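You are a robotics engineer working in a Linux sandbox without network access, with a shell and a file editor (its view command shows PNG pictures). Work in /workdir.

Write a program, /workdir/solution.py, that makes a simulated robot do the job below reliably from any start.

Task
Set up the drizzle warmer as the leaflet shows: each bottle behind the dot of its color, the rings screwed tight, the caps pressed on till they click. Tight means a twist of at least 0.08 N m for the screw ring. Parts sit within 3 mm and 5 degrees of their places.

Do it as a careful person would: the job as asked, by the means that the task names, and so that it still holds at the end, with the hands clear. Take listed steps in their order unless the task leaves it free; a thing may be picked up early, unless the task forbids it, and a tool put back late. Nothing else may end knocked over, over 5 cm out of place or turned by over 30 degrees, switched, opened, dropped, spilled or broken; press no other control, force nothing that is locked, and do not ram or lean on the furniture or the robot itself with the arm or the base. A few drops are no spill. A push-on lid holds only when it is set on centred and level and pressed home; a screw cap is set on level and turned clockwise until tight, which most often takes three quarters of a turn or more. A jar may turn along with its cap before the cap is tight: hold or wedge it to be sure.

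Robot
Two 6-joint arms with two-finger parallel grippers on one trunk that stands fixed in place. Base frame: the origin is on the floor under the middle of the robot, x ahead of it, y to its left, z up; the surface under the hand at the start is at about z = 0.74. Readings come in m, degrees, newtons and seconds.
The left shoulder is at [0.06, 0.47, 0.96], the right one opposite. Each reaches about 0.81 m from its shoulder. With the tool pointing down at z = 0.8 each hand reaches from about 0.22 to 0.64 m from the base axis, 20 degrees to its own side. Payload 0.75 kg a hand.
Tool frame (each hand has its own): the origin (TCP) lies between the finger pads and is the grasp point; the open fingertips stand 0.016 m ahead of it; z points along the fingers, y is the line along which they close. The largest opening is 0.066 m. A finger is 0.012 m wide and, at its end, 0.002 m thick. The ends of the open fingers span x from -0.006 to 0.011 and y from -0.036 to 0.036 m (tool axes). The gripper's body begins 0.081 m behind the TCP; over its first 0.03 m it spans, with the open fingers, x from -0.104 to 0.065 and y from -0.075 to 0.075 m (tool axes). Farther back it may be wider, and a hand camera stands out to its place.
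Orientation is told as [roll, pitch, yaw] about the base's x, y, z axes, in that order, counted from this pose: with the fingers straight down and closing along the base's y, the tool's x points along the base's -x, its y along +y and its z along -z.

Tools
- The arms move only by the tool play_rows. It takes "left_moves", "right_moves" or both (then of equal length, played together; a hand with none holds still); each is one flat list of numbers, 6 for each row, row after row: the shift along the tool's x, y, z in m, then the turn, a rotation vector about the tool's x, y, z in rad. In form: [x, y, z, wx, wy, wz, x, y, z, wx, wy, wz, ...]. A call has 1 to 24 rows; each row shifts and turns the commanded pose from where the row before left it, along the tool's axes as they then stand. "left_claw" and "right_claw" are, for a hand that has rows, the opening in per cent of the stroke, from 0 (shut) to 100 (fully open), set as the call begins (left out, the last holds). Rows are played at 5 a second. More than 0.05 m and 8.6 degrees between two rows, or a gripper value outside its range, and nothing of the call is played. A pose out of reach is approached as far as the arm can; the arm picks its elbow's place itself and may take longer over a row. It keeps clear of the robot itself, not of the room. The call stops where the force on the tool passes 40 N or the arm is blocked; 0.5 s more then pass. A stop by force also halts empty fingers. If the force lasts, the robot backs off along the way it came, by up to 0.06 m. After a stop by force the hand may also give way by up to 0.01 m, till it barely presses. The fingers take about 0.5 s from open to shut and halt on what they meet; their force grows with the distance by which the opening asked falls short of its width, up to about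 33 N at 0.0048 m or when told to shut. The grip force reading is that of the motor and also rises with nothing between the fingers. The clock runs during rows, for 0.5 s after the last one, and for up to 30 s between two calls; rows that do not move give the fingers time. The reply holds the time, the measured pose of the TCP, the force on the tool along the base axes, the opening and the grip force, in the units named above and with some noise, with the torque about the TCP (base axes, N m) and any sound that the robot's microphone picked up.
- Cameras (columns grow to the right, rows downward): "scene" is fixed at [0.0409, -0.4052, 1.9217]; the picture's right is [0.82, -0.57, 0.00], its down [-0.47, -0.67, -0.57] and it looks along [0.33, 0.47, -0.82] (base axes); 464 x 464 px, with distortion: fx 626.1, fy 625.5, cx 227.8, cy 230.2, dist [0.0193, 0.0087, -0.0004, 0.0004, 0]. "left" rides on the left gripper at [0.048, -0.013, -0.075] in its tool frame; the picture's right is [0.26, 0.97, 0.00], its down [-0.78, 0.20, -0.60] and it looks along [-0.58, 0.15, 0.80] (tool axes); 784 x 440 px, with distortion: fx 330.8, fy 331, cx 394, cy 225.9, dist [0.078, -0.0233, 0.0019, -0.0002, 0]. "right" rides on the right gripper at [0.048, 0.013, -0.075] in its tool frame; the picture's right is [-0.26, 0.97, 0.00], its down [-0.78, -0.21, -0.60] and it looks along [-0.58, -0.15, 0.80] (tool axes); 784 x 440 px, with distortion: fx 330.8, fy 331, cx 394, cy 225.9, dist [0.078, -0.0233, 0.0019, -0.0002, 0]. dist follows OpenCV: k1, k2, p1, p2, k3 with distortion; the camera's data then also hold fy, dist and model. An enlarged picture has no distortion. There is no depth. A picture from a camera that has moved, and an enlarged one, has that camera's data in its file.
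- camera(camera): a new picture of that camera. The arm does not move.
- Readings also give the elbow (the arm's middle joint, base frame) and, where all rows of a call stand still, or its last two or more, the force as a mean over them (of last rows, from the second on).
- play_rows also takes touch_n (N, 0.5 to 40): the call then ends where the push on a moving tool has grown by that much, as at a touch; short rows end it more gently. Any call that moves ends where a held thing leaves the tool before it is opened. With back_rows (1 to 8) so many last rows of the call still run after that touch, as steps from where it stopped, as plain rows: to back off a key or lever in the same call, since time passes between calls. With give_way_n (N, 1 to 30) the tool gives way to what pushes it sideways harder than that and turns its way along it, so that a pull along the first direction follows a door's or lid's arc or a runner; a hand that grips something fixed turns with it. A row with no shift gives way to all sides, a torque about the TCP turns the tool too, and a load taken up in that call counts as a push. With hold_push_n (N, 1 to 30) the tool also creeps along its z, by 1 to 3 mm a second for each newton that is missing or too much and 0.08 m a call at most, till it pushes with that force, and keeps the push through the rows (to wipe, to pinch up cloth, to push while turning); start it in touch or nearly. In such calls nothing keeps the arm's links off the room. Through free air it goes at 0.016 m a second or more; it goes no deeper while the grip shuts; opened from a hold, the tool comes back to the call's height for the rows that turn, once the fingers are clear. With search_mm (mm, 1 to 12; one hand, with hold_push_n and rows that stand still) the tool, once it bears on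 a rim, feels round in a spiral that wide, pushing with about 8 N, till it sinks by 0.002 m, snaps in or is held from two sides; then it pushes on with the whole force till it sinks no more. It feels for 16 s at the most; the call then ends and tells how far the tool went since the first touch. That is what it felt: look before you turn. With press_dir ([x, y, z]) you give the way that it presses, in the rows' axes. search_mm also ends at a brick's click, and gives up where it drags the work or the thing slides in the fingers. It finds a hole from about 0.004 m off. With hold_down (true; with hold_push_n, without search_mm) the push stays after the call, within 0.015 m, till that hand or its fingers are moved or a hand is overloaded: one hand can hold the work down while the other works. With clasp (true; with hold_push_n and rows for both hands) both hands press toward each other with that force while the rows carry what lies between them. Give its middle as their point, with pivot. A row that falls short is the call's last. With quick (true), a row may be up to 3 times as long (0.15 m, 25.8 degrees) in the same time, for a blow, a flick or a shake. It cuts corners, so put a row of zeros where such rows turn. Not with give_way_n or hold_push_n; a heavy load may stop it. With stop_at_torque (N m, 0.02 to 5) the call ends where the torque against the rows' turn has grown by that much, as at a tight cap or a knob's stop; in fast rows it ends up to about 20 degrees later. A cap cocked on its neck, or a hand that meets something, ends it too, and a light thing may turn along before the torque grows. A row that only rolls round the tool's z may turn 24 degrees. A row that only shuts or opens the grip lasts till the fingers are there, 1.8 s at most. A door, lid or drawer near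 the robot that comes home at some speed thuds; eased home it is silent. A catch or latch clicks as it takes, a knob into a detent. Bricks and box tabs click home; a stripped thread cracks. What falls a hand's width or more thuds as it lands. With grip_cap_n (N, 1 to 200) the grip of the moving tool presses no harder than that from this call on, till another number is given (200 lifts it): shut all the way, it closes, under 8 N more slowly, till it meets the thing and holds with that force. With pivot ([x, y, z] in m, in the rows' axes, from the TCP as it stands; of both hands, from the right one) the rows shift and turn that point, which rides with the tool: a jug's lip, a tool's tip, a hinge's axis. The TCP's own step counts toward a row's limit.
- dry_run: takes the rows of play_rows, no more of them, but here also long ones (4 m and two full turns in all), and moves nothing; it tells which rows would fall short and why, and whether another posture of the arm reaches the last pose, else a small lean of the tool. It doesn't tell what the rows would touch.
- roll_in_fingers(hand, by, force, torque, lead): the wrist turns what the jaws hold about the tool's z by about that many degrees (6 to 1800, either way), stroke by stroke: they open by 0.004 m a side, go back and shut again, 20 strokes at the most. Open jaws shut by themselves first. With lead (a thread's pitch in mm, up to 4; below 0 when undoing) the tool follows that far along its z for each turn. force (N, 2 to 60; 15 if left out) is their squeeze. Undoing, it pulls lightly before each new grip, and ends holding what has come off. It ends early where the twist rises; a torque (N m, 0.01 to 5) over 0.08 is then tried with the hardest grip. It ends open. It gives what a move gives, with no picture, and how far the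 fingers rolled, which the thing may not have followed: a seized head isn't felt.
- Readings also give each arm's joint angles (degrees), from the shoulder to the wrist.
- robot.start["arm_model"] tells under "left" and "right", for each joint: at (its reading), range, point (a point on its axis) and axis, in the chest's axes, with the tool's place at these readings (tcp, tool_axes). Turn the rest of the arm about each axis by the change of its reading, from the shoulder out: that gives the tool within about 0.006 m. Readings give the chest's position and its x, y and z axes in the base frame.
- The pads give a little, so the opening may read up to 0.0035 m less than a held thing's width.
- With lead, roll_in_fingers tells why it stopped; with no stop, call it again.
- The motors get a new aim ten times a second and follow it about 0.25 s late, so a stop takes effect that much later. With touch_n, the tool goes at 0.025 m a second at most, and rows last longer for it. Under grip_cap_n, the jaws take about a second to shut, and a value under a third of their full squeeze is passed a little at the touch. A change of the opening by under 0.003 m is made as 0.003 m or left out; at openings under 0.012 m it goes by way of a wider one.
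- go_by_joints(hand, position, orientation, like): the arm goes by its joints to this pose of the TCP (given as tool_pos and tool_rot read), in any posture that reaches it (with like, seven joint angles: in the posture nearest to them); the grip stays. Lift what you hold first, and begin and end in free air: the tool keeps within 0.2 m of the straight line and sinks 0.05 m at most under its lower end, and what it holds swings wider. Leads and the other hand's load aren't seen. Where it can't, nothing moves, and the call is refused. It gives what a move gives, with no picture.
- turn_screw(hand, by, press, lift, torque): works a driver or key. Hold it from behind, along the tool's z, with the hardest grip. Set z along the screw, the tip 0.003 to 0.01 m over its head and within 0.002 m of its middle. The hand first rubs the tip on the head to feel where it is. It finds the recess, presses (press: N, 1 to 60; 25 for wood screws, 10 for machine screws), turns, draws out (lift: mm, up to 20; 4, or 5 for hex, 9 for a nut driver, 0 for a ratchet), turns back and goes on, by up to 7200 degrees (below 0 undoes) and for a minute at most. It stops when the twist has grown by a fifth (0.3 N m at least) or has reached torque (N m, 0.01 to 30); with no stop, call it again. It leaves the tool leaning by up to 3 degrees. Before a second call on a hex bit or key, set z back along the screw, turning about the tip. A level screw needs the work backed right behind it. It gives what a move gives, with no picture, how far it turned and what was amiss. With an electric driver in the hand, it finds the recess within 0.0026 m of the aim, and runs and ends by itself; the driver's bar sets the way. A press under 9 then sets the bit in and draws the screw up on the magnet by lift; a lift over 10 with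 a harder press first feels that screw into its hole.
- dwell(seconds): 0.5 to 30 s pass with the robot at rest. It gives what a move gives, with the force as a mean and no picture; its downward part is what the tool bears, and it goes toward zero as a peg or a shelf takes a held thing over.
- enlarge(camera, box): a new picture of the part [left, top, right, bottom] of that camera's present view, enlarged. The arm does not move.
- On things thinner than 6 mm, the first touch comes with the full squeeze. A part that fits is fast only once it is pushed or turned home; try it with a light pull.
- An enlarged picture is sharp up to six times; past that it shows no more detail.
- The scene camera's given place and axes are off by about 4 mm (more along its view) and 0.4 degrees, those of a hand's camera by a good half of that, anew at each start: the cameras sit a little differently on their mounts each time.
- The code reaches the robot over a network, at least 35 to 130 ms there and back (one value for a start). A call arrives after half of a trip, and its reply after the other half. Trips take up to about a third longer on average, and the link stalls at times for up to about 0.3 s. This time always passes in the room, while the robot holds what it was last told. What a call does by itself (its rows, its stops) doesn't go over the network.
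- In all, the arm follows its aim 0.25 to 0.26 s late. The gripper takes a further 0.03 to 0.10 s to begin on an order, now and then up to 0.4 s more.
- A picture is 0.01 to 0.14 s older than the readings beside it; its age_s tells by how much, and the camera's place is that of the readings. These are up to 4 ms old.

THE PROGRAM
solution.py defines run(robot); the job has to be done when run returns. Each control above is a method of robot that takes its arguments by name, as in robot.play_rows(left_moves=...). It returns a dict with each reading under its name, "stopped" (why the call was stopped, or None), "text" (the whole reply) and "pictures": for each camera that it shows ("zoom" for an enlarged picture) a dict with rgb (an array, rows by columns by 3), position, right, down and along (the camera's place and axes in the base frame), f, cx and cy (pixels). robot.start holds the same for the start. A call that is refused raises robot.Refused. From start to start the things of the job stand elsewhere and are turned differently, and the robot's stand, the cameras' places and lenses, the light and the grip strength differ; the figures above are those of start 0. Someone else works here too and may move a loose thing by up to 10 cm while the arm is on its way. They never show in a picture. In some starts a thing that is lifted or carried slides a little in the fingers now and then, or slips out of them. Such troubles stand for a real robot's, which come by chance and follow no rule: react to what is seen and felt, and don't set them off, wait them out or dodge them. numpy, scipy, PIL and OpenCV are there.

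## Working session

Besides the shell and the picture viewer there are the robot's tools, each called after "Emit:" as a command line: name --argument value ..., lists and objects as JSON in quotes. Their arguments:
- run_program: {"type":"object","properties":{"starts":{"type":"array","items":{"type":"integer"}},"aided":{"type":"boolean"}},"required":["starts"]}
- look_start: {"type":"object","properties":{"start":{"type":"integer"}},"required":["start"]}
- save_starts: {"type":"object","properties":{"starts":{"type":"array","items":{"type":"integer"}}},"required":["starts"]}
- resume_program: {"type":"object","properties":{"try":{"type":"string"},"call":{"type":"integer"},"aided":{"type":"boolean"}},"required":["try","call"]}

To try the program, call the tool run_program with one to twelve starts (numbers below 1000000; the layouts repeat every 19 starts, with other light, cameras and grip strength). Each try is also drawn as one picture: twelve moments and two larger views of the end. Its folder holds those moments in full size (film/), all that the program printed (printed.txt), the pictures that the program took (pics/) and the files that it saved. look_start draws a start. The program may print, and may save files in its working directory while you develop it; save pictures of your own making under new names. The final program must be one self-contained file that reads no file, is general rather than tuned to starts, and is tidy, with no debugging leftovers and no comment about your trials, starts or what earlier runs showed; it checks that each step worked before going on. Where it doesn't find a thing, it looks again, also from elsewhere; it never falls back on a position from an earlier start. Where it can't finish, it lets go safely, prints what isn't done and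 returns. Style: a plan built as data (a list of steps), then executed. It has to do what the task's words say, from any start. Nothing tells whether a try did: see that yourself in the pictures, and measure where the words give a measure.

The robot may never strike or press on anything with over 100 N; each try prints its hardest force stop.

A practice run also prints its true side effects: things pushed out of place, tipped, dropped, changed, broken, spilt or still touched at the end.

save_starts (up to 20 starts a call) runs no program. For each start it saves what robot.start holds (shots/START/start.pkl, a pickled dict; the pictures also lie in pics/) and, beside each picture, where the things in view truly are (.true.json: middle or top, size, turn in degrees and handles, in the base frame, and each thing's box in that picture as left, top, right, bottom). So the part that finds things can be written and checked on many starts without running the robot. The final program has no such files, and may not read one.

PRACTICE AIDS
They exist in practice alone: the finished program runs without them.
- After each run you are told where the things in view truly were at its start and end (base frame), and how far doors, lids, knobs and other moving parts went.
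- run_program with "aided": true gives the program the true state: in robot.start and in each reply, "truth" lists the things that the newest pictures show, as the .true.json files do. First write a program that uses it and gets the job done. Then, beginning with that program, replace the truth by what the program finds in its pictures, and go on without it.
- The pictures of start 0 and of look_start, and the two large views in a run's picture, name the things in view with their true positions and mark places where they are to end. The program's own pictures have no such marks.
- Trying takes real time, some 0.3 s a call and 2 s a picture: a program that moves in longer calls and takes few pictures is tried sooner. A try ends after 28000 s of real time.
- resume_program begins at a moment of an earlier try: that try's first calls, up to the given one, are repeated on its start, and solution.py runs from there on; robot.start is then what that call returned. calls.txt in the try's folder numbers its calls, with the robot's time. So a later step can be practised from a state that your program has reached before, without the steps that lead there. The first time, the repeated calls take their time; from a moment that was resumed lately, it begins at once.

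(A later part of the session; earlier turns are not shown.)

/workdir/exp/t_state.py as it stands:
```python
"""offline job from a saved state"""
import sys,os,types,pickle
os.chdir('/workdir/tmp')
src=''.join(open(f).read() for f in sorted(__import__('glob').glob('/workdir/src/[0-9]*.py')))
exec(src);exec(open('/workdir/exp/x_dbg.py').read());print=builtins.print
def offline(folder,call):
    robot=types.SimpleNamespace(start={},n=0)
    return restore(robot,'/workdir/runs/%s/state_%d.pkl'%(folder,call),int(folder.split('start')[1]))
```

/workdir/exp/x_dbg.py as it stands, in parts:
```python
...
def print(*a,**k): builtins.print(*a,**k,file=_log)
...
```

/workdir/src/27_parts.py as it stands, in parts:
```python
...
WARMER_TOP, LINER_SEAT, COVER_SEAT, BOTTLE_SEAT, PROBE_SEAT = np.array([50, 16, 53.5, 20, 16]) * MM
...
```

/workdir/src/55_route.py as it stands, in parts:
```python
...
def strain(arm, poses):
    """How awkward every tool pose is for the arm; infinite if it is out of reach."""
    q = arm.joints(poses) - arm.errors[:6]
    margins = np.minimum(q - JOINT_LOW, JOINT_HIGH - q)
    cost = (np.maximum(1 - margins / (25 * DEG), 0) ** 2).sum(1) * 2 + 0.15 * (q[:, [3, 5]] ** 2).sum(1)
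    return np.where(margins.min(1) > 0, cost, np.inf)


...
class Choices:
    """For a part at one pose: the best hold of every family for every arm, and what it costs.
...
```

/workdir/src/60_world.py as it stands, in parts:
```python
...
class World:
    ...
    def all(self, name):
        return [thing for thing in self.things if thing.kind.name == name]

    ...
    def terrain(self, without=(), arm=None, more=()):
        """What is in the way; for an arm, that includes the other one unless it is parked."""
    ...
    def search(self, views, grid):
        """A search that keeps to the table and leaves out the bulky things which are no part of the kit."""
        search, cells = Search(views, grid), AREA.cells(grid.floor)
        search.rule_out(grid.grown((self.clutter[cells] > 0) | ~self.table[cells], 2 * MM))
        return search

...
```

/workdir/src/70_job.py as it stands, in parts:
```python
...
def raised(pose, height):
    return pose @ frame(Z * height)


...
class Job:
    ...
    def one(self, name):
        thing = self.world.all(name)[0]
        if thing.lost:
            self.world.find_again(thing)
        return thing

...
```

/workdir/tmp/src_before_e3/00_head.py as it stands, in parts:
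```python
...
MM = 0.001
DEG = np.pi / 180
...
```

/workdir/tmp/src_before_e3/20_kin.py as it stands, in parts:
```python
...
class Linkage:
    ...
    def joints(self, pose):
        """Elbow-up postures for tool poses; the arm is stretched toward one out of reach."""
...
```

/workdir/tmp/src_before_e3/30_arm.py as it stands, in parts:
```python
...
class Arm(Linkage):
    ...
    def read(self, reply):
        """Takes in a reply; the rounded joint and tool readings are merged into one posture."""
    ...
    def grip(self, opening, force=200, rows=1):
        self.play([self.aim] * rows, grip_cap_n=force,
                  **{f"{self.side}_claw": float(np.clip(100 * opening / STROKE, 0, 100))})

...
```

```bash
cd /workdir && cat > exp/t_l2.py <<'E'
exec(open('/workdir/exp/t_state.py').read())
import glob,re
def show(folder,name,step,n=9):
    call=int(re.search(r'== %d .* call (\d+)'%step,open('/workdir/runs/%s/log.txt'%folder).read())[1])
    job=offline(folder,call);w=job.world;t=w.all(name)[0];kind=t.kind
    seat=raised(job.one('warmer').pose,LINER_SEAT+12*MM if name=='liner' else COVER_SEAT)
    fin=Choices(w.arms,kind,seat,w.terrain([t,*w.all('warmer' if name=='liner' else 'liner')]),.04)
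    st=Choices(w.arms,kind,t.pose,w.terrain([t]),.05)
    rows=[]
    for a,arm in enumerate(w.arms):
        for f,fam in enumerate(kind.families):
            h=kind.holds[fin.hold[a,f]]
            if h.grip.makeshift or not np.isfinite(fin.cost[a,f]): continue
            p=h.pitch;c=(p/(22*DEG))**2+(abs(p)/(38*DEG))**6
            tool=seat@h.tool;q=(arm.joints(tool)-arm.errors[:6])/DEG
            rows.append((st.cost[a,f]+fin.cost[a,f]+h.cost+c,arm.side,'h%.0f w%.0f pitch %.0f lean %.0f'%(h.grip.height/MM,h.grip.width/MM,p/DEG,np.arcsin(h.tool[2,1])/DEG),'start %.1f fin %.1f hold %.1f pitch %.1f'%(st.cost[a,f],fin.cost[a,f],h.cost,c),q[1:3],strain(arm,tool[None])))
    print(folder,name)
    for r in sorted(rows,key=lambda r:r[0])[:n]: print('  %.1f'%r[0],*r[1:])
for f in sys.argv[1:]:
    show(f,'liner',2);show(f,'cover',3,4)
E
python exp/t_l2.py 059_start21 059_start34 059_start32; grep -h "take \(liner\|cover\) [lr]" runs/059_start*/log.txt
```

```text
059_start21 liner
  6.8 left h27 w52 pitch 7 lean 14 start 0.4 fin 1.2 hold 5.0 pitch 0.1 [ 57.5  45.7] [ 1.0]
  7.0 left h27 w52 pitch -7 lean -14 start 0.6 fin 1.3 hold 5.0 pitch 0.1 [ 57.0  46.8] [ 1.1]
  7.1 left h27 w52 pitch 0 lean 14 start 0.3 fin 1.8 hold 5.0 pitch 0.0 [ 60.0  40.6] [ 1.5]
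  7.3 left h27 w52 pitch 0 lean -14 start 0.4 fin 1.8 hold 5.0 pitch 0.0 [ 59.1  42.4] [ 1.6]
  7.6 left h27 w52 pitch 15 lean 14 start 0.9 fin 1.2 hold 5.0 pitch 0.5 [ 56.2  48.9] [ 0.9]
  7.6 left h27 w52 pitch -15 lean -14 start 0.9 fin 1.3 hold 5.0 pitch 0.5 [ 56.1  49.7] [ 0.9]
  8.7 left h27 w52 pitch -22 lean -14 start 1.2 fin 1.4 hold 5.0 pitch 1.1 [ 56.2  51.1] [ 0.9]
  8.8 left h27 w52 pitch 7 lean -14 start 0.5 fin 3.2 hold 5.0 pitch 0.1 [ 62.6  35.5] [ 2.7]
  9.0 left h27 w52 pitch 22 lean 14 start 1.4 fin 1.5 hold 5.0 pitch 1.1 [ 56.1  50.8] [ 0.9]
059_start21 cover
  3.6 left h5 w18 pitch 15 lean 0 start 0.6 fin 0.5 hold 2.0 pitch 0.5 [ 52.9  53.6] [ 0.3]
  4.8 left h5 w18 pitch 7 lean 0 start 0.2 fin 2.5 hold 2.0 pitch 0.1 [ 61.5  35.9] [ 1.9]
  4.9 left h5 w18 pitch 22 lean 0 start 1.2 fin 0.6 hold 2.0 pitch 1.1 [ 47.5  65.7] [ 0.1]
  5.1 left h5 w18 pitch -15 lean 0 start 0.2 fin 2.4 hold 2.0 pitch 0.5 [ 51.0  57.7] [ 2.1]
059_start34 liner
  5.7 left h28 w50 pitch 30 lean 0 start 1.1 fin 2.4 hold 0.0 pitch 2.1 [ 61.1  41.0] [ 1.7]
  5.7 left h28 w50 pitch -30 lean 0 start 1.3 fin 2.4 hold 0.0 pitch 2.1 [ 60.3  43.5] [ 1.6]
  5.9 left h28 w50 pitch -22 lean 0 start 1.0 fin 3.7 hold 0.0 pitch 1.1 [ 63.9  34.0] [ 3.0]
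  6.8 left h27 w52 pitch 15 lean 14 start 0.4 fin 0.9 hold 5.0 pitch 0.5 [ 54.5  51.7] [ 0.6]
  6.9 left h27 w52 pitch 7 lean 14 start 0.3 fin 1.5 hold 5.0 pitch 0.1 [ 58.8  42.4] [ 1.2]
  7.6 left h37 w50 pitch 30 lean 0 start 1.1 fin 2.4 hold 2.0 pitch 2.1 [ 60.4  40.7] [ 1.7]
  7.7 left h37 w50 pitch -30 lean 0 start 1.3 fin 2.3 hold 2.0 pitch 2.1 [ 59.6  43.2] [ 1.6]
  7.8 left h28 w50 pitch -38 lean 0 start 1.6 fin 2.3 hold 0.0 pitch 3.8 [ 58.7  49.8] [ 1.2]
  7.9 left h27 w52 pitch -7 lean -14 start 1.1 fin 1.6 hold 5.0 pitch 0.1 [ 57.3  45.7] [ 1.4]
059_start34 cover
  5.0 left h5 w18 pitch 22 lean 0 start 0.7 fin 1.2 hold 2.0 pitch 1.1 [ 56.6  47.3] [ 0.7]
  5.7 left h5 w18 pitch -22 lean 0 start 0.8 fin 1.8 hold 2.0 pitch 1.1 [ 55.1  51.0] [ 1.3]
  6.2 left h5 w18 pitch -15 lean 0 start 0.3 fin 3.4 hold 2.0 pitch 0.5 [ 61.4  36.6] [ 2.8]
  6.3 left h3 w58 pitch -22 lean 0 start 0.9 fin 4.2 hold 0.0 pitch 1.1 [ 63.5  34.6] [ 2.9]
059_start32 liner
  4.2 left h28 w50 pitch -7 lean 0 start 2.4 fin 1.7 hold 0.0 pitch 0.1 [ 58.0  42.7] [ 1.5]
  4.2 left h28 w50 pitch 7 lean 0 start 2.3 fin 1.7 hold 0.0 pitch 0.1 [ 59.1  40.3] [ 1.5]
  4.2 left h28 w50 pitch 15 lean 0 start 2.7 fin 1.0 hold 0.0 pitch 0.5 [ 56.0  47.4] [ 0.8]
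  4.3 left h28 w50 pitch -15 lean 0 start 2.7 fin 1.1 hold 0.0 pitch 0.5 [ 55.3  49.1] [ 1.0]
  4.5 left h37 w50 pitch 15 lean 0 start 1.1 fin 1.0 hold 2.0 pitch 0.5 [ 55.3  46.9] [ 0.8]
  4.6 left h37 w50 pitch -15 lean 0 start 1.0 fin 1.1 hold 2.0 pitch 0.5 [ 54.6  48.7] [ 0.9]
  4.6 left h37 w50 pitch -7 lean 0 start 0.8 fin 1.7 hold 2.0 pitch 0.1 [ 57.4  42.2] [ 1.5]
  4.8 left h37 w50 pitch 7 lean 0 start 0.9 fin 1.8 hold 2.0 pitch 0.1 [ 58.6  39.7] [ 1.5]
  5.2 left h28 w50 pitch 22 lean 0 start 3.0 fin 1.1 hold 0.0 pitch 1.1 [ 54.1  52.6] [ 0.7]
059_start32 cover
  2.8 left h3 w58 pitch -7 lean 0 start 0.1 fin 2.5 hold 0.0 pitch 0.1 [ 57.7  43.1] [ 1.5]
  2.8 left h3 w58 pitch -15 lean 0 start 0.3 fin 2.1 hold 0.0 pitch 0.5 [ 55.1  49.5] [ 0.9]
  2.9 left h3 w58 pitch 15 lean 0 start 0.5 fin 2.0 hold 0.0 pitch 0.5 [ 55.7  47.7] [ 0.8]
  2.9 left h3 w58 pitch 7 lean 0 start 0.2 fin 2.6 hold 0.0 pitch 0.1 [ 58.8  40.7] [ 1.4]
  take liner left [ 371.1  157.9  762.0] lean 0 pitch 0  cost 0.5 -> seat call 154
  take cover left [ 269.5  208.9  746.4] lean 0 pitch 0 * cost 2.5 -> seat call 196
  take liner left [ 469.0  209.5  762.6] lean 0 pitch 7 * cost 6.8 -> seat call 524
  take liner left [ 469.2  210.1  762.8] lean 0 pitch 0 * cost 6.0 -> seat call 662
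  take cover left [ 356.4  218.6  746.4] lean 0 pitch 15 * cost 3.6 -> seat call 701
  take liner left [ 368.4  147.8  762.7] lean 0 pitch 0  cost 0.3 -> seat call 119
  take cover left [ 267.6  261.4  746.4] lean 0 pitch 0 * cost 2.3 -> seat call 160
  take liner left [ 418.4  244.3  762.5] lean 0 pitch 0  cost 0.4 -> seat call 140
  take cover left [ 343.8  200.7  746.5] lean 0 pitch 0  cost 1.3 -> seat call 182
  take liner left [ 373.1  329.2  762.5] lean 0 pitch 0  cost 0.4 -> seat call 90
  take cover left [ 262.7  277.9  746.5] lean 0 pitch -7 * cost 2.4 -> seat call 132
  take liner left [ 367.8  214.8  762.1] lean 0 pitch 0  cost 0.2 -> seat call 106
  take cover left [ 268.8  125.5  746.4] lean 0 pitch 0 * cost 2.4 -> seat call 146
  take liner left [ 432.3  181.4  762.6] lean 0 pitch 0  cost 0.4 -> seat call 146
  take cover left [ 331.2  238.5  746.4] lean 0 pitch 0  cost 1.2 -> seat call 190
  take liner left [ 470.6  179.4  762.6] lean 0 pitch -7  cost 4.2 -> seat call 108
  take cover left [ 389.4  170.2  746.4] lean 0 pitch -7  cost 2.7 -> seat call 148
  take liner left [ 363.5   78.4  762.1] lean 0 pitch 0  cost 1.8 -> seat call 104
  take cover left [ 275.8  178.3  746.4] lean 0 pitch 0 * cost 2.4 -> seat call 164
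  take liner left [ 479.1  122.2  762.6] lean 0 pitch 30  cost 5.7 -> seat call 85
  take cover left [ 387.9  112.8  746.4] lean 0 pitch 22 * cost 5.0 -> seat call 128
  take liner left [ 369.3  258.2  762.5] lean 2 pitch 0  cost 0.4 -> seat call 132
  take cover left [ 276.6  243.5  746.5] lean 0 pitch 0 * cost 2.2 -> seat call 214
  take cover left [ 336.0  272.6  746.0] lean 0 pitch 0  cost 0.9 -> seat call 246
  take liner left [ 359.0  183.3  762.7] lean 0 pitch 0  cost 0.3 -> seat call 109
  take cover left [ 260.6  205.9  746.5] lean 0 pitch -7 * cost 2.6 -> seat call 151
  take cover left [ 260.4  207.1  745.9] lean 0 pitch -7 * cost 2.6 -> seat call 192
```

```bash
cd /workdir && ls && wc -l src/*.py && cat build.sh && cat src/70_job.py
```

```text
__pycache__
build.sh
exp
pics
runs
shots
solution.py
src
start0
tmp
    28 src/00_head.py
    84 src/10_geom.py
    75 src/20_kin.py
   106 src/25_view.py
   258 src/26_shape.py
   162 src/27_parts.py
   303 src/30_arm.py
   162 src/40_calib.py
   109 src/45_map.py
   250 src/46_find.py
    92 src/50_terrain.py
    94 src/55_route.py
   344 src/60_world.py
   163 src/65_handling.py
   513 src/70_job.py
    56 src/90_run.py
  2799 total
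#!/bin/bash
# build.sh [extra files appended]
cd /workdir; cat src/[0-9]*.py "$@" > solution.py; python -m py_compile solution.py
# ---------------------------------------------------------------------------------------------
# The steps of the job
# ---------------------------------------------------------------------------------------------

SEATS = {"cover": [(0, COVER_SEAT)], "bottle": [(x, BOTTLE_SEAT) for x in SLOT_X],
         "cap": [(x, BOTTLE_SEAT + CAP_SEAT) for x in SLOT_X], "ring": [(x, BOTTLE_SEAT + RING_SEAT) for x in SLOT_X]}
LINER_TOP, NECK_TOP, NOZZLE_TOP = LINER_SEAT + 46 * MM, BOTTLE.height, NOZZLE_SEAT + NOZZLE.height
PROBE_MOUTH = flat(PROBE_HOLE[0] * MM, PROBE_HOLE[1] * MM, WARMER_TOP)
NECK, SPOUT = Shape(*BOTTLE.lofts[1:]), Shape(*NOZZLE.lofts[1:])
MOUTH = Shape(Loft([(20, 8), (50, 8)], at=PROBE_HOLE), WARMER.lofts[2])
# Where to aim, in mm along and across the hand, when an insertion has missed.
FEELING_ROUND = [(0, 0), (0, 0), (1.2, 0), (-1.2, 0), (0, 1.2)]
PECKS = [[(0, 0), (2.5, 0), (-2.5, 0)], [(0, 2.2), (0, -2.2), (0, 0)], [(5, 0), (-5, 0), (2.5, 2.5)],
         [(-2.5, -2.5), (2.5, -2.5), (-2.5, 2.5)]]
# How far a boxy part is pushed into its first corner (mm, along and across), try by try.
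CORNER_PUSHES = [(1.2, 2), (2.2, 2.5), (1.2, 2), (0.4, 3), (3, 2)]
BOTTLE_PUSHES = [(1.5, 1.5), (1.5, 1.5), (2.5, 2.5), (0.7, 0.7)]
RING_GRIP, SNUG, TIGHT = 17, 0.066, 0.11
SWING_STEP, SLOW_STEP, BOTTLE_PLAY = np.array([5, 3, 7]) * DEG
LOOSE_TURNING, FULL_TURNING, MOST_TURNING = np.array([850, 1150, 2000]) * DEG


def raised(pose, height):
    return pose @ frame(Z * height)


def hover(world, arm, pose):
    """Holds the part above a pose, so that the camera sees past it to what lies there."""
    tool = arm.load.tool_for(pose)
    step = -tool[:3, :3] @ [18 * MM, 0, 30 * MM]
    world.travel(arm, shifted(tool, np.r_[step[:2], max(step[2], 28 * MM)]))


def tip_in(arm, rim, half, tilts, way, push, deep, end):
    """Brings a boxy part into (way 1) or over (way -1) a rim: one corner first, then the rest.

    `rim` is the part's pose with its foot level with the rim; the other arguments are in mm and degrees.
    """
    load, sides = arm.load, np.sign((arm.shoulder - rim[:3, 3]) @ rim[:3, :2])
    corner = np.r_[sides * half, 0] * MM
    pitch, roll = rim[:3, 1] * sides[0] * tilts[0] * DEG, -rim[:3, 0] * sides[1] * tilts[1] * DEG

    def tool(spin, toward_corner, height):
        step = np.r_[sides * way * toward_corner, height] * MM
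        return load.tool_for(shifted(swung(rim, apply(rim, corner), spin), rim[:3, :3] @ step))

    top = tool(pitch + roll, -3, 16)
    arm.settle(tool(pitch + roll, -3, 3), top, apply(load.hold, corner), MM)
    arm.drop(tool(pitch + roll, -3, -deep), top)
    arm.through([tool(spin, np.array(push), -deep) for spin in (pitch + roll, roll, np.zeros(3))])
    arm.through([tool(np.zeros(3), 0, -end)], 4 * MM)


def set_on(arm, pose, deep, aim):
    """Lowers a round part onto a pose, off it by `aim`, and `deep` beyond it."""
    forward = -unit(arm.here[:3, 0] * [1, 1, 0])
    goal = shifted(arm.load.tool_for(pose), np.dot(aim, [forward, np.cross(Z, forward)]) * MM)
    top = shifted(goal, Z * 14 * MM)
    arm.settle(shifted(goal, Z * 3 * MM), top, arm.load.hold[:3, 3])
    arm.drop(shifted(goal, -Z * deep), top)


def press_home(arm, goal):
    """Presses straight down, harder and harder; returns whether a click was heard."""
    for _ in range(13):
        miss = difference(goal, arm.here)
        free = arm.play([nudged(arm.aim, np.r_[0.7 * miss[:2], -3 * MM, 0.5 * miss[3:]])])
        clicked = any("heard" in line and ("snap" in line or "click" in line) for line in arm.reply["text"].splitlines())
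        if clicked or not free or miss[2] > 4 * MM:
            break
    return clicked


def sunk(turned):
    """How far a ring has gone down its thread after being turned that far."""
    return np.minimum(turned / FULL_TURNING, 1) * (RING_START - RING_SEAT)


def short_of(arm, seat):
    """How far the held part is above its seat."""
    return arm.load.thing.pose[2, 3] - seat[2, 3]


def seated(arm, seat, slack=2.5 * MM):
    """Whether the held part has come down to its seat without giving way between the fingers."""
    if short_of(arm, seat) < slack:
        with contextlib.suppress(Setback):
            check_hold(arm)
    thing = arm.load.thing
    return short_of(arm, seat) < slack and lean_of(thing.pose) < min((slack + MM) / thing.kind.shape.radius, 6 * DEG)


def check_seat(thing, fit):
    """Counts a part as loose again unless the fit shows it upright on its seat."""
    shape = thing.kind.shape
    rise = apply(fit.pose - thing.pose, shape.surface[:, [0]] * X)[:, 2]
    thing.lost = fit.support < SEEN * thing.kind.sure
    if thing.lost or abs(rise).max() > (4 if shape.long else 3) * MM or lean_of(fit.pose) > 5 * DEG:
        thing.pose, thing.placed, thing.lost = fit.pose, False, thing.lost or shape.long
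        raise Setback(f"the {thing.kind.name} does not sit as it should")


class Job:
    def __init__(self, robot):
        self.world = World(robot)
        self.stacks = [{} for _ in SLOT_X]
        self.turned = [0.0 for _ in SLOT_X]

    def one(self, name):
        thing = self.world.all(name)[0]
        if thing.lost:
            self.world.find_again(thing)
        return thing

    def loose(self, name):
        return [thing for thing in self.world.all(name) if not thing.placed]

    def solids(self, but=()):
        """What may hide some of the warmer and its contents."""
        held = [arm.load.thing for arm in self.world.arms if arm.load]
        return [thing.solid for thing in self.world.things
                if (thing.placed and thing.kind.name != "liner" or thing in held) and thing not in but]

    def finish(self, arm, seat, slot=None):
        """Lets go of a part that has reached its seat."""
        thing = arm.load.thing
        let_go(arm)
        thing.pose, thing.placed = seat, True
        if slot is not None:
            self.stacks[slot][thing.kind.name] = thing
        return thing

    # -- looking

    def survey(self):
        world = self.world
        views = world.photograph()
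        world.take_stock(views)
        for kind in KINDS.values():
            world.things += [Thing(kind, flat(0.4, 0.2, TABLE), 0) for _ in range(kind.count - len(world.all(kind.name)))]
        world.things = [thing for thing in world.things if len(thing.kind.holds) or thing.kind.name == "warmer"
                        or thing.support > thing.kind.sure]
        for thing in sorted(world.things, key=lambda thing: -thing.support):
            if thing.support < thing.kind.sure or thing.kind.name == "cap" and lean_of(thing.pose) > 45 * DEG:
                world.find_again(thing)
        world.match_colours(views)

    def sight(self, thing, view):
        """Fits the warmer or its cover to a view; returns whether it is where it was."""
        fit = Fit(thing.kind.shape, thing.pose, [view], on_table(thing, 1.5), self.solids([thing]))
        if fit.support > 0.8 * thing.kind.sure:
            self.world.relocate(thing, fit.pose)
        return fit.support > 0.8 * thing.kind.sure

    def sight_from_beside(self, arm, name, pose, offset):
        """Holds the part beside the pose that it is to come to, and looks at it and at what it goes onto."""
        world, thing = self.world, self.one(name)
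        hiders = self.solids([thing, arm.load.thing])
        for goal in world.stand_offs(arm, pose, offset, thing, hiders)[:5:2]:
            world.travel(arm, goal)
            view = arm.look()
            check_hold(arm, view if arm.load.thing.kind.shape.long else None)
            if self.sight(thing, view):
                return thing.pose
        self.one("warmer").lost = True
        raise Setback(f"the {name} is not where it was")

    def sight_top(self, slot, view):
        """Finds the top of a bottle, or of the nozzle on it, and returns the bottle's pose."""
        stack = self.stacks[slot]
        own = stack.get("nozzle", stack["bottle"])
        shape = SPOUT if "ring" in stack else NOZZLE if "nozzle" in stack else NECK
        fit = Fit(shape, own.pose, [view], freedoms((1.5, 1.5, 0.2)), self.solids([own, stack["bottle"]]))
        if fit.support < SEEN * own.kind.sure:
            self.one("warmer").lost = True
            raise Setback(f"the top of bottle {slot + 1} is not where it was")
        step = (fit.pose - own.pose)[:3, 3] * [1, 1, 0]
        for thing in stack.values():
            thing.pose = shifted(thing.pose, step)
        return stack["bottle"].pose

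    def aim_at_top(self, arm, slot, level):
        """Looks at the held part and the bottle's top in one picture; returns the bottle's pose."""
        over = raised(self.stacks[slot]["bottle"].pose, level)
        hover(self.world, arm, over)
        view = arm.look(np.vstack([arm.load.thing.points, over[:3, 3] - Z * 15 * MM]), 16 * MM)
        check_hold(arm, view)
        return self.sight_top(slot, view)

    def look_over(self, slot):
        """Looks at a bottle from three sides; returns the fit of every part of its stack, and its yaw."""
        world, stack = self.world, self.stacks[slot]
        bottle, solids = stack["bottle"], self.solids(stack.values()) + [self.one("warmer").solid]
        views = world.examine(apply(bottle.pose, Z * (RING_SEAT + 8 * MM)), 0.04, 3, world.arms[:1])
        fits = {}
        for name, thing in stack.items():
            freedom = freedoms((1.5, 1.5, 1), (0.5, 0.5, 4)) if thing is bottle else freedoms((1.5, 1.5, 3), (2, 2, 0))
            others = solids + [other.solid for other in stack.values() if other is not thing]
            fits[name] = Fit(thing.kind.shape, thing.pose, views, freedom, others)
            if thing is bottle:
                singles = [Fit(BOTTLE, fits[name].pose, [view], freedoms((0.6, 0.6, 0.6), (0, 0, 3)), others) for view in views]
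        yaws = [wrap(yaw_of(fit.pose) - yaw_of(self.one("cover").pose), np.pi / 2) for fit in (fits["bottle"], *singles)]
        return fits, float(np.median(yaws))

    # -- liner, cover and bottles

    def aim_at_warmer(self, arm, level):
        """Looks at the held part and the warmer from beside it, then brings the part over it."""
        warmer = self.sight_from_beside(arm, "warmer", raised(self.one("warmer").pose, level), np.array([-0.11, 0, 0.08]))
        self.world.travel(arm, shifted(arm.load.tool_for(raised(warmer, level)), Z * 0.035))
        return warmer

    def leave_in_well(self, arm, seat):
        """Lets go of the liner or the cover and looks whether it has stayed level on its seat."""
        thing = self.finish(arm, seat)
        freedom = freedoms((1, 1, 2), (0.5, 1.5, 0.3), seat[:3, :3])
        check_seat(thing, Fit(thing.kind.shape, seat, [arm.look()], freedom))

    def put_liner(self):
        world = self.world
        above_seat = raised(self.one("warmer").pose, LINER_SEAT + 12 * MM)
        arm = bring(world, world.all("liner"), above_seat, 0.04, world.all("warmer"))
        for push in CORNER_PUSHES:
            warmer = self.aim_at_warmer(arm, WARMER_TOP)
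            rim, seat = raised(warmer, WARMER_TOP), raised(warmer, LINER_SEAT)
            tip_in(arm, rim, (115, 25), (2.5, 10), 1, push, 5, 12)
            tips = apply(arm.load.tool_for(seat), [FINGERTIP + side * Y * STROKE / 2 for side in (1, -1)])
            early = max(TABLE + WARMER_TOP + 2 * MM - tips[:, 2].min(), 0)
            if short_of(arm, rim) < -4 * MM:
                arm.lower(arm.load.tool_for(raised(seat, early or -2 * MM)), arm.load.hold[:3, 3], 6 * MM, 8 * MM)
            if seated(arm, seat, early + 2.5 * MM):
                self.leave_in_well(arm, seat)
                return
            arm.lift(0.05)
        raise Setback("the liner does not go into the well")

    def put_cover(self):
        world = self.world
        arm = bring(world, world.all("cover"), raised(self.one("warmer").pose, COVER_SEAT), 0.03, world.all("liner"))
        for push in CORNER_PUSHES:
            warmer = self.aim_at_warmer(arm, LINER_TOP)
            seat = raised(warmer, COVER_SEAT)
            tip_in(arm, raised(warmer, LINER_TOP), (116, 26), (2, 9), -1, push, 5, 7)
            arm.lower(arm.load.tool_for(raised(seat, -4 * MM)), arm.load.hold[:3, 3], 6 * MM, 8 * MM)
            if seated(arm, seat, 2 * MM):
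                self.leave_in_well(arm, seat)
                return
            arm.lift(0.03)
        raise Setback("the cover does not go onto the liner")

    def bottle_seat(self, slot):
        return self.one("cover").pose @ flat(SLOT_X[slot] * MM, 0, BOTTLE_SEAT - COVER_SEAT)

    def clear_parts(self, *coming):
        """Brings forward the small parts that could not be reached once the `coming` ones are in place."""
        world, warmer = self.world, self.one("warmer").pose
        later = [Thing(KINDS[name], warmer @ flat(x * MM, 0, level)) for name in coming for x, level in SEATS[name]]
        world.find_lost()
        for name in ("nozzle", "ring", "cap", "thermometer"):
            for thing in self.loose(name):
                move = world.clearing_move(thing, later)
                if move and np.isfinite(move.cost):
                    take(world, move)
                    set_down(world, move.arm)

    def put_bottle(self, slot):
        world = self.world
        self.one("warmer")
        bottles = [bottle for bottle in world.all("bottle") if bottle.slot == slot]
        arm = bring(world, bottles, self.bottle_seat(slot), 0.06)
        depth = COVER_SEAT + COVER.height - BOTTLE_SEAT
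        for push in BOTTLE_PUSHES:
            self.sight_from_beside(arm, "cover", raised(self.bottle_seat(slot), depth), Z * 0.03)
            seat = self.bottle_seat(slot)
            world.travel(arm, arm.load.tool_for(raised(seat, depth + 0.028)))
            tip_in(arm, raised(seat, depth), (18, 18), (7, 7), 1, push, 4, 12)
            if short_of(arm, seat) < depth - 7 * MM:
                arm.lower(arm.load.tool_for(raised(seat, 4 * MM)), arm.load.hold[:3, 3], 14 * MM, 10 * MM)
            arm.lower(arm.load.tool_for(raised(seat, -2 * MM)), arm.load.hold[:3, 3], 6 * MM, 6 * MM)
            if short_of(arm, seat) < 2.5 * MM:
                self.finish(arm, seat, slot)
                return
            arm.lift(0.03)
        raise Setback(f"bottle {slot + 1} does not go into its hole")

    # -- nozzles, rings and caps

    def bring_to_bottle(self, name, slot, level):
        """Takes up a loose part for a bottle; one that sits badly on that bottle comes first."""
        self.one("warmer")
        stack = self.stacks[slot]
        parts = [stack.pop(name)] if name in stack else self.loose(name)
        return bring(self.world, parts, raised(stack["bottle"].pose, level), 0.045, list(stack.values()))

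    def put_nozzle(self, slot):
        arm = self.bring_to_bottle("nozzle", slot, NOZZLE_SEAT)
        for aim in FEELING_ROUND:
            bottle = self.aim_at_top(arm, slot, NECK_TOP)
            seat = raised(bottle, NOZZLE_SEAT)
            set_on(arm, raised(bottle, NECK_TOP), 7 * MM, aim)
            if short_of(arm, seat) < 4.5 * MM:
                arm.slide(-Z * 4 * MM)
            if seated(arm, seat, 4 * MM):
                check_seat(self.finish(arm, seat, slot), self.look_over(slot)[0]["nozzle"])
                return
            arm.lift(0.02)
        raise Setback(f"no nozzle goes onto bottle {slot + 1}")

    def put_ring(self, slot):
        stack, back = self.stacks[slot], BOTTLE_PLAY
        if "ring" not in stack:
            self.lay_ring(slot)
        for _ in range(3):
            self.screw_ring(slot, back)
            fits, yaw = self.look_over(slot)
            if fits["ring"].pose[2, 3] > stack["ring"].pose[2, 3] + 2.2 * MM:
                raise Setback(f"the ring of bottle {slot + 1} has stuck on its way down")
            if abs(yaw) < 3.5 * DEG:
                return
            back = np.clip(back - 0.8 * yaw, 0.4 * BOTTLE_PLAY, 1.6 * BOTTLE_PLAY)
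        print(f"Bottle {slot + 1} may not stand quite square in its hole.")

    def lay_ring(self, slot):
        arm = self.bring_to_bottle("ring", slot, RING_START)
        for aim in FEELING_ROUND:
            bottle = self.aim_at_top(arm, slot, NOZZLE_TOP)
            seat = raised(bottle, RING_START)
            set_on(arm, raised(bottle, NOZZLE_TOP), 28 * MM, aim)
            arm.lower(arm.load.tool_for(raised(seat, -2 * MM)), arm.load.hold[:3, 3], 4 * MM, 3 * MM)
            if short_of(arm, seat) < 2.5 * MM:
                self.finish(arm, seat, slot)
                return
            arm.lift(0.045)
        raise Setback(f"no ring goes onto bottle {slot + 1}")

    def swing(self, slot):
        """Tool poses round a bottle's ring, in clockwise order, at the least pitch that leaves room to turn."""
        arm, stack = self.world.arms[0], self.stacks[slot]
        centre = apply(stack["bottle"].pose, Z * (RING_START + RING.height / 2))
        terrain = self.world.terrain(list(stack.values()))
        yaws = heading(centre - arm.shoulder) - np.arange(-30, 31) * SWING_STEP
        options = []
        for pitch in np.arange(0, 46, PITCH_STEP) * DEG:
            poses = np.array([hand_pose(centre, yaw, pitch) for yaw in yaws])
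            poses = poses @ frame(-(FINGERTIP - 4 * MM * Z) if pitch else -(FINGERTIP - 5 * MM * Z) * Z)
            runs, _ = ndimage.label(pose_costs(arm, poses, opening_for(2 * RING.radius), terrain, Z * 0.02) < 6 + 3 * pitch)
            if runs.any():
                longest = poses[runs == np.bincount(runs[runs > 0]).argmax()]
                options.append((min(len(longest), 24) - pitch / DEG / 3, longest))
        if not options:
            raise Setback(f"the hand cannot turn round bottle {slot + 1}")
        return max(options, key=lambda option: option[0])[1]

    def reach_ring(self, slot):
        """Brings the open fingers down round a ring; returns the swing that begins there."""
        arm, stack = self.world.arms[0], self.stacks[slot]
        arm.grip(opening_for(2 * RING.radius))
        self.one("warmer")
        poses = self.swing(slot)
        self.world.travel(arm, shifted(poses[0], Z * 0.07))
        before = stack["bottle"].pose
        step = (self.sight_top(slot, arm.look(stack["nozzle"].points, 14 * MM)) - before)[:3, 3]
        first = shifted(poses[0], step - Z * sunk(self.turned[slot]))
        arm.settle(first, shifted(first, Z * 0.02), FINGERTIP, 0.8 * MM)
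        arm.rest()
        return [shifted(pose, step) for pose in poses]

    def turn_through(self, poses, step=ROW_SPIN, **options):
        """Turns the hand round a ring; returns False if the turn was cut short."""
        arm = self.world.arms[0]
        if poses[0][2, 2] < -0.999:
            arm.spin(sum(wrap(yaw_of(a) - yaw_of(b)) for a, b in zip([arm.here, *poses], poses)), step, **options)
        else:
            arm.follow([arm.readings_for(pose) for pose in poses], **options)
        return not arm.reply["stopped"]

    def turn_by(self, slot, angle, **options):
        """Turns the hand slowly about a bottle's axis."""
        arm, axis = self.world.arms[0], self.stacks[slot]["bottle"].middle
        shares = np.linspace(0, 1, int(abs(angle) / SLOW_STEP) + 2)[1:]
        return self.turn_through([swung(arm.here, axis, Z * angle * share) for share in shares], SLOW_STEP, **options)

    def hold_ring(self, slot):
        arm = self.world.arms[0]
        arm.grip(0, RING_GRIP * np.clip(1 + (self.turned[slot] - FULL_TURNING) / (2 * np.pi), 1, 2), rows=6)
        if abs(arm.opening - 2 * RING.radius) > 4 * MM:
            raise Setback(f"the fingers did not close on the ring of bottle {slot + 1}")

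    def release_ring(self):
        self.world.arms[0].grip(opening_for(2 * RING.radius), rows=2)

    def stroke(self, slot, poses, idle, proving):
        """Turns the held ring through some poses; returns False as soon as it resists."""
        arm = self.world.arms[0]
        for first in range(0, len(poses), 14):
            late = self.turned[slot] + first * SWING_STEP > LOOSE_TURNING
            free = self.turn_through(poses[first:first + 14], SLOW_STEP if late or proving else 15 * DEG,
                                     stop_at_torque=SNUG if late and not proving else TIGHT)
            if not free or arm.twist > idle + TIGHT:
                arm.rest()
                return False
        return True

    def screw_ring(self, slot, back):
        """Turns a ring until it resists two strokes running; the bottle, dragged along, is then turned back."""
        arm, stack = self.world.arms[0], self.stacks[slot]
        poses = self.reach_ring(slot)
        self.turn_by(slot, -SWING_STEP)
        idle, resisted, most = arm.twist, False, self.turned[slot] + MOST_TURNING
        while self.turned[slot] < most:
            depths = sunk(self.turned[slot] + np.arange(len(poses)) * SWING_STEP)
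            path = [shifted(pose, -Z * depth) for pose, depth in zip(poses, depths)]
            for tolerance in (0.8 * MM, 1.5 * MM):
                if norm(arm.miss(path[1], FINGERTIP)) > tolerance:
                    arm.slide(0.7 * arm.miss(path[1], FINGERTIP))
            self.hold_ring(slot)
            if not resisted:
                arm.slide(-Z * (depths[-1] - depths[0]), [1])
            free = self.stroke(slot, path[2:10] if resisted else path[2:], idle, resisted)
            reached = int(np.argmin([abs(wrap(yaw_of(pose) - yaw_of(arm.here))) for pose in poses]))
            self.release_ring()
            if resisted and not free:
                self.hold_ring(slot)
                self.turn_by(slot, back)
                self.release_ring()
                arm.lift(0.065)
                stack["ring"].pose = raised(stack["bottle"].pose, RING_SEAT)
                return
            self.turn_through([shifted(pose, -Z * depths[reached]) for pose in poses[max(reached, 2):0:-1]])
            self.turned[slot] += max((reached - 1) * SWING_STEP, 20 * DEG)
            resisted = not free
        raise Setback(f"the ring of bottle {slot + 1} does not come tight")

    def put_cap(self, slot):
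        """The click tells that a cap is on. Without one it is pushed from above, and its height is measured."""
        stack = self.stacks[slot]
        if "cap" not in stack and self.lay_cap(slot):
            return
        cap = stack["cap"]
        for pushed in (False, True):
            fit = self.look_over(slot)[0]["cap"]
            if fit.support < SEEN * cap.kind.sure:
                del stack["cap"]
                check_seat(cap, fit)
            if pushed and fit.pose[2, 3] < cap.pose[2, 3] + 1.2 * MM or self.push_cap(slot, fit.pose):
                return
        raise Setback(f"the cap of bottle {slot + 1} does not click")

    def lay_cap(self, slot):
        """Sets a cap on a nozzle and presses it down; returns whether it has clicked."""
        arm = self.bring_to_bottle("cap", slot, CAP_SEAT)
        for aim in FEELING_ROUND:
            bottle = self.aim_at_top(arm, slot, NOZZLE_TOP)
            seat = raised(bottle, CAP_SEAT)
            set_on(arm, raised(bottle, NOZZLE_TOP), 5 * MM, aim)
            if short_of(arm, raised(bottle, NOZZLE_TOP)) < -2 * MM:
                clicked = press_home(arm, arm.load.tool_for(seat))
                self.finish(arm, seat, slot)
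                return clicked
            arm.lift(0.02)
        raise Setback(f"no cap goes onto bottle {slot + 1}")

    def push_cap(self, slot, pose):
        """Pushes on a cap with the shut fingers; returns whether it has clicked."""
        arm, poses = self.world.arms[0], self.swing(slot)
        goal = poses[len(poses) // 2]
        goal = shifted(goal, apply(pose, Z * CAP.height) - apply(goal, FINGERTIP))
        top = shifted(goal, Z * 15 * MM)
        self.world.travel(arm, shifted(goal, Z * 30 * MM))
        arm.grip(0, rows=3)
        arm.settle(shifted(goal, Z * 5 * MM), top, FINGERTIP, MM)
        arm.drop(goal, top)
        clicked = press_home(arm, goal)
        arm.rest()
        arm.lift(30 * MM)
        return clicked

    # -- thermometer

    def aim_at_hole(self, arm):
        """Looks at the held thermometer and at its hole; returns the pose of the hole's mouth."""
        warmer = self.sight_from_beside(arm, "warmer", self.one("warmer").pose @ PROBE_MOUTH, Z * 0.02)
        view = arm.look((warmer @ PROBE_MOUTH)[:3, 3], 20 * MM)
        fit = Fit(MOUTH, warmer, [view], freedoms((1, 1, 0.2)), self.solids())
        mouth = (fit.pose if fit.support > 0.6 else warmer) @ PROBE_MOUTH
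        self.world.travel(arm, arm.load.tool_for(raised(mouth, 0.02)))
        return mouth

    def put_thermometer(self):
        """Where the hand has no room to take it all the way down, the stem slides the last bit by itself."""
        world, depth, probes = self.world, WARMER_TOP - PROBE_SEAT, self.world.all("thermometer")
        for early in np.array([0, 8, 16]) * MM:
            goal = raised(self.one("warmer").pose @ PROBE_MOUTH, early - depth)
            if Choices(world.arms, probes[0].kind, goal, world.terrain(probes), 0.045 - early).cost.min() < 8:
                break
        arm = bring(world, probes, goal, 0.045 - early)
        for aims in PECKS:
            mouth = self.aim_at_hole(arm)
            seat = raised(mouth, -depth)
            for aim in aims:
                set_on(arm, mouth, 6 * MM, aim)
                if short_of(arm, mouth) < -2.2 * MM:
                    arm.lower(arm.load.tool_for(raised(seat, early or -3 * MM)), arm.load.hold[:3, 3], 6 * MM, 6 * MM)
                    break
                arm.lift(0.012)
                check_hold(arm)
            if seated(arm, seat, early + 2.5 * MM):
                probe = self.finish(arm, seat)
                views = world.examine(probe.middle + Z * 0.02, 0.04)
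                check_seat(probe, Fit(PROBE, seat, views, freedoms((1, 1, 3), (2, 2, 0)), self.solids([probe])))
                return
            arm.lift(0.02 - short_of(arm, mouth))
        raise Setback("the thermometer does not go into its hole")
```

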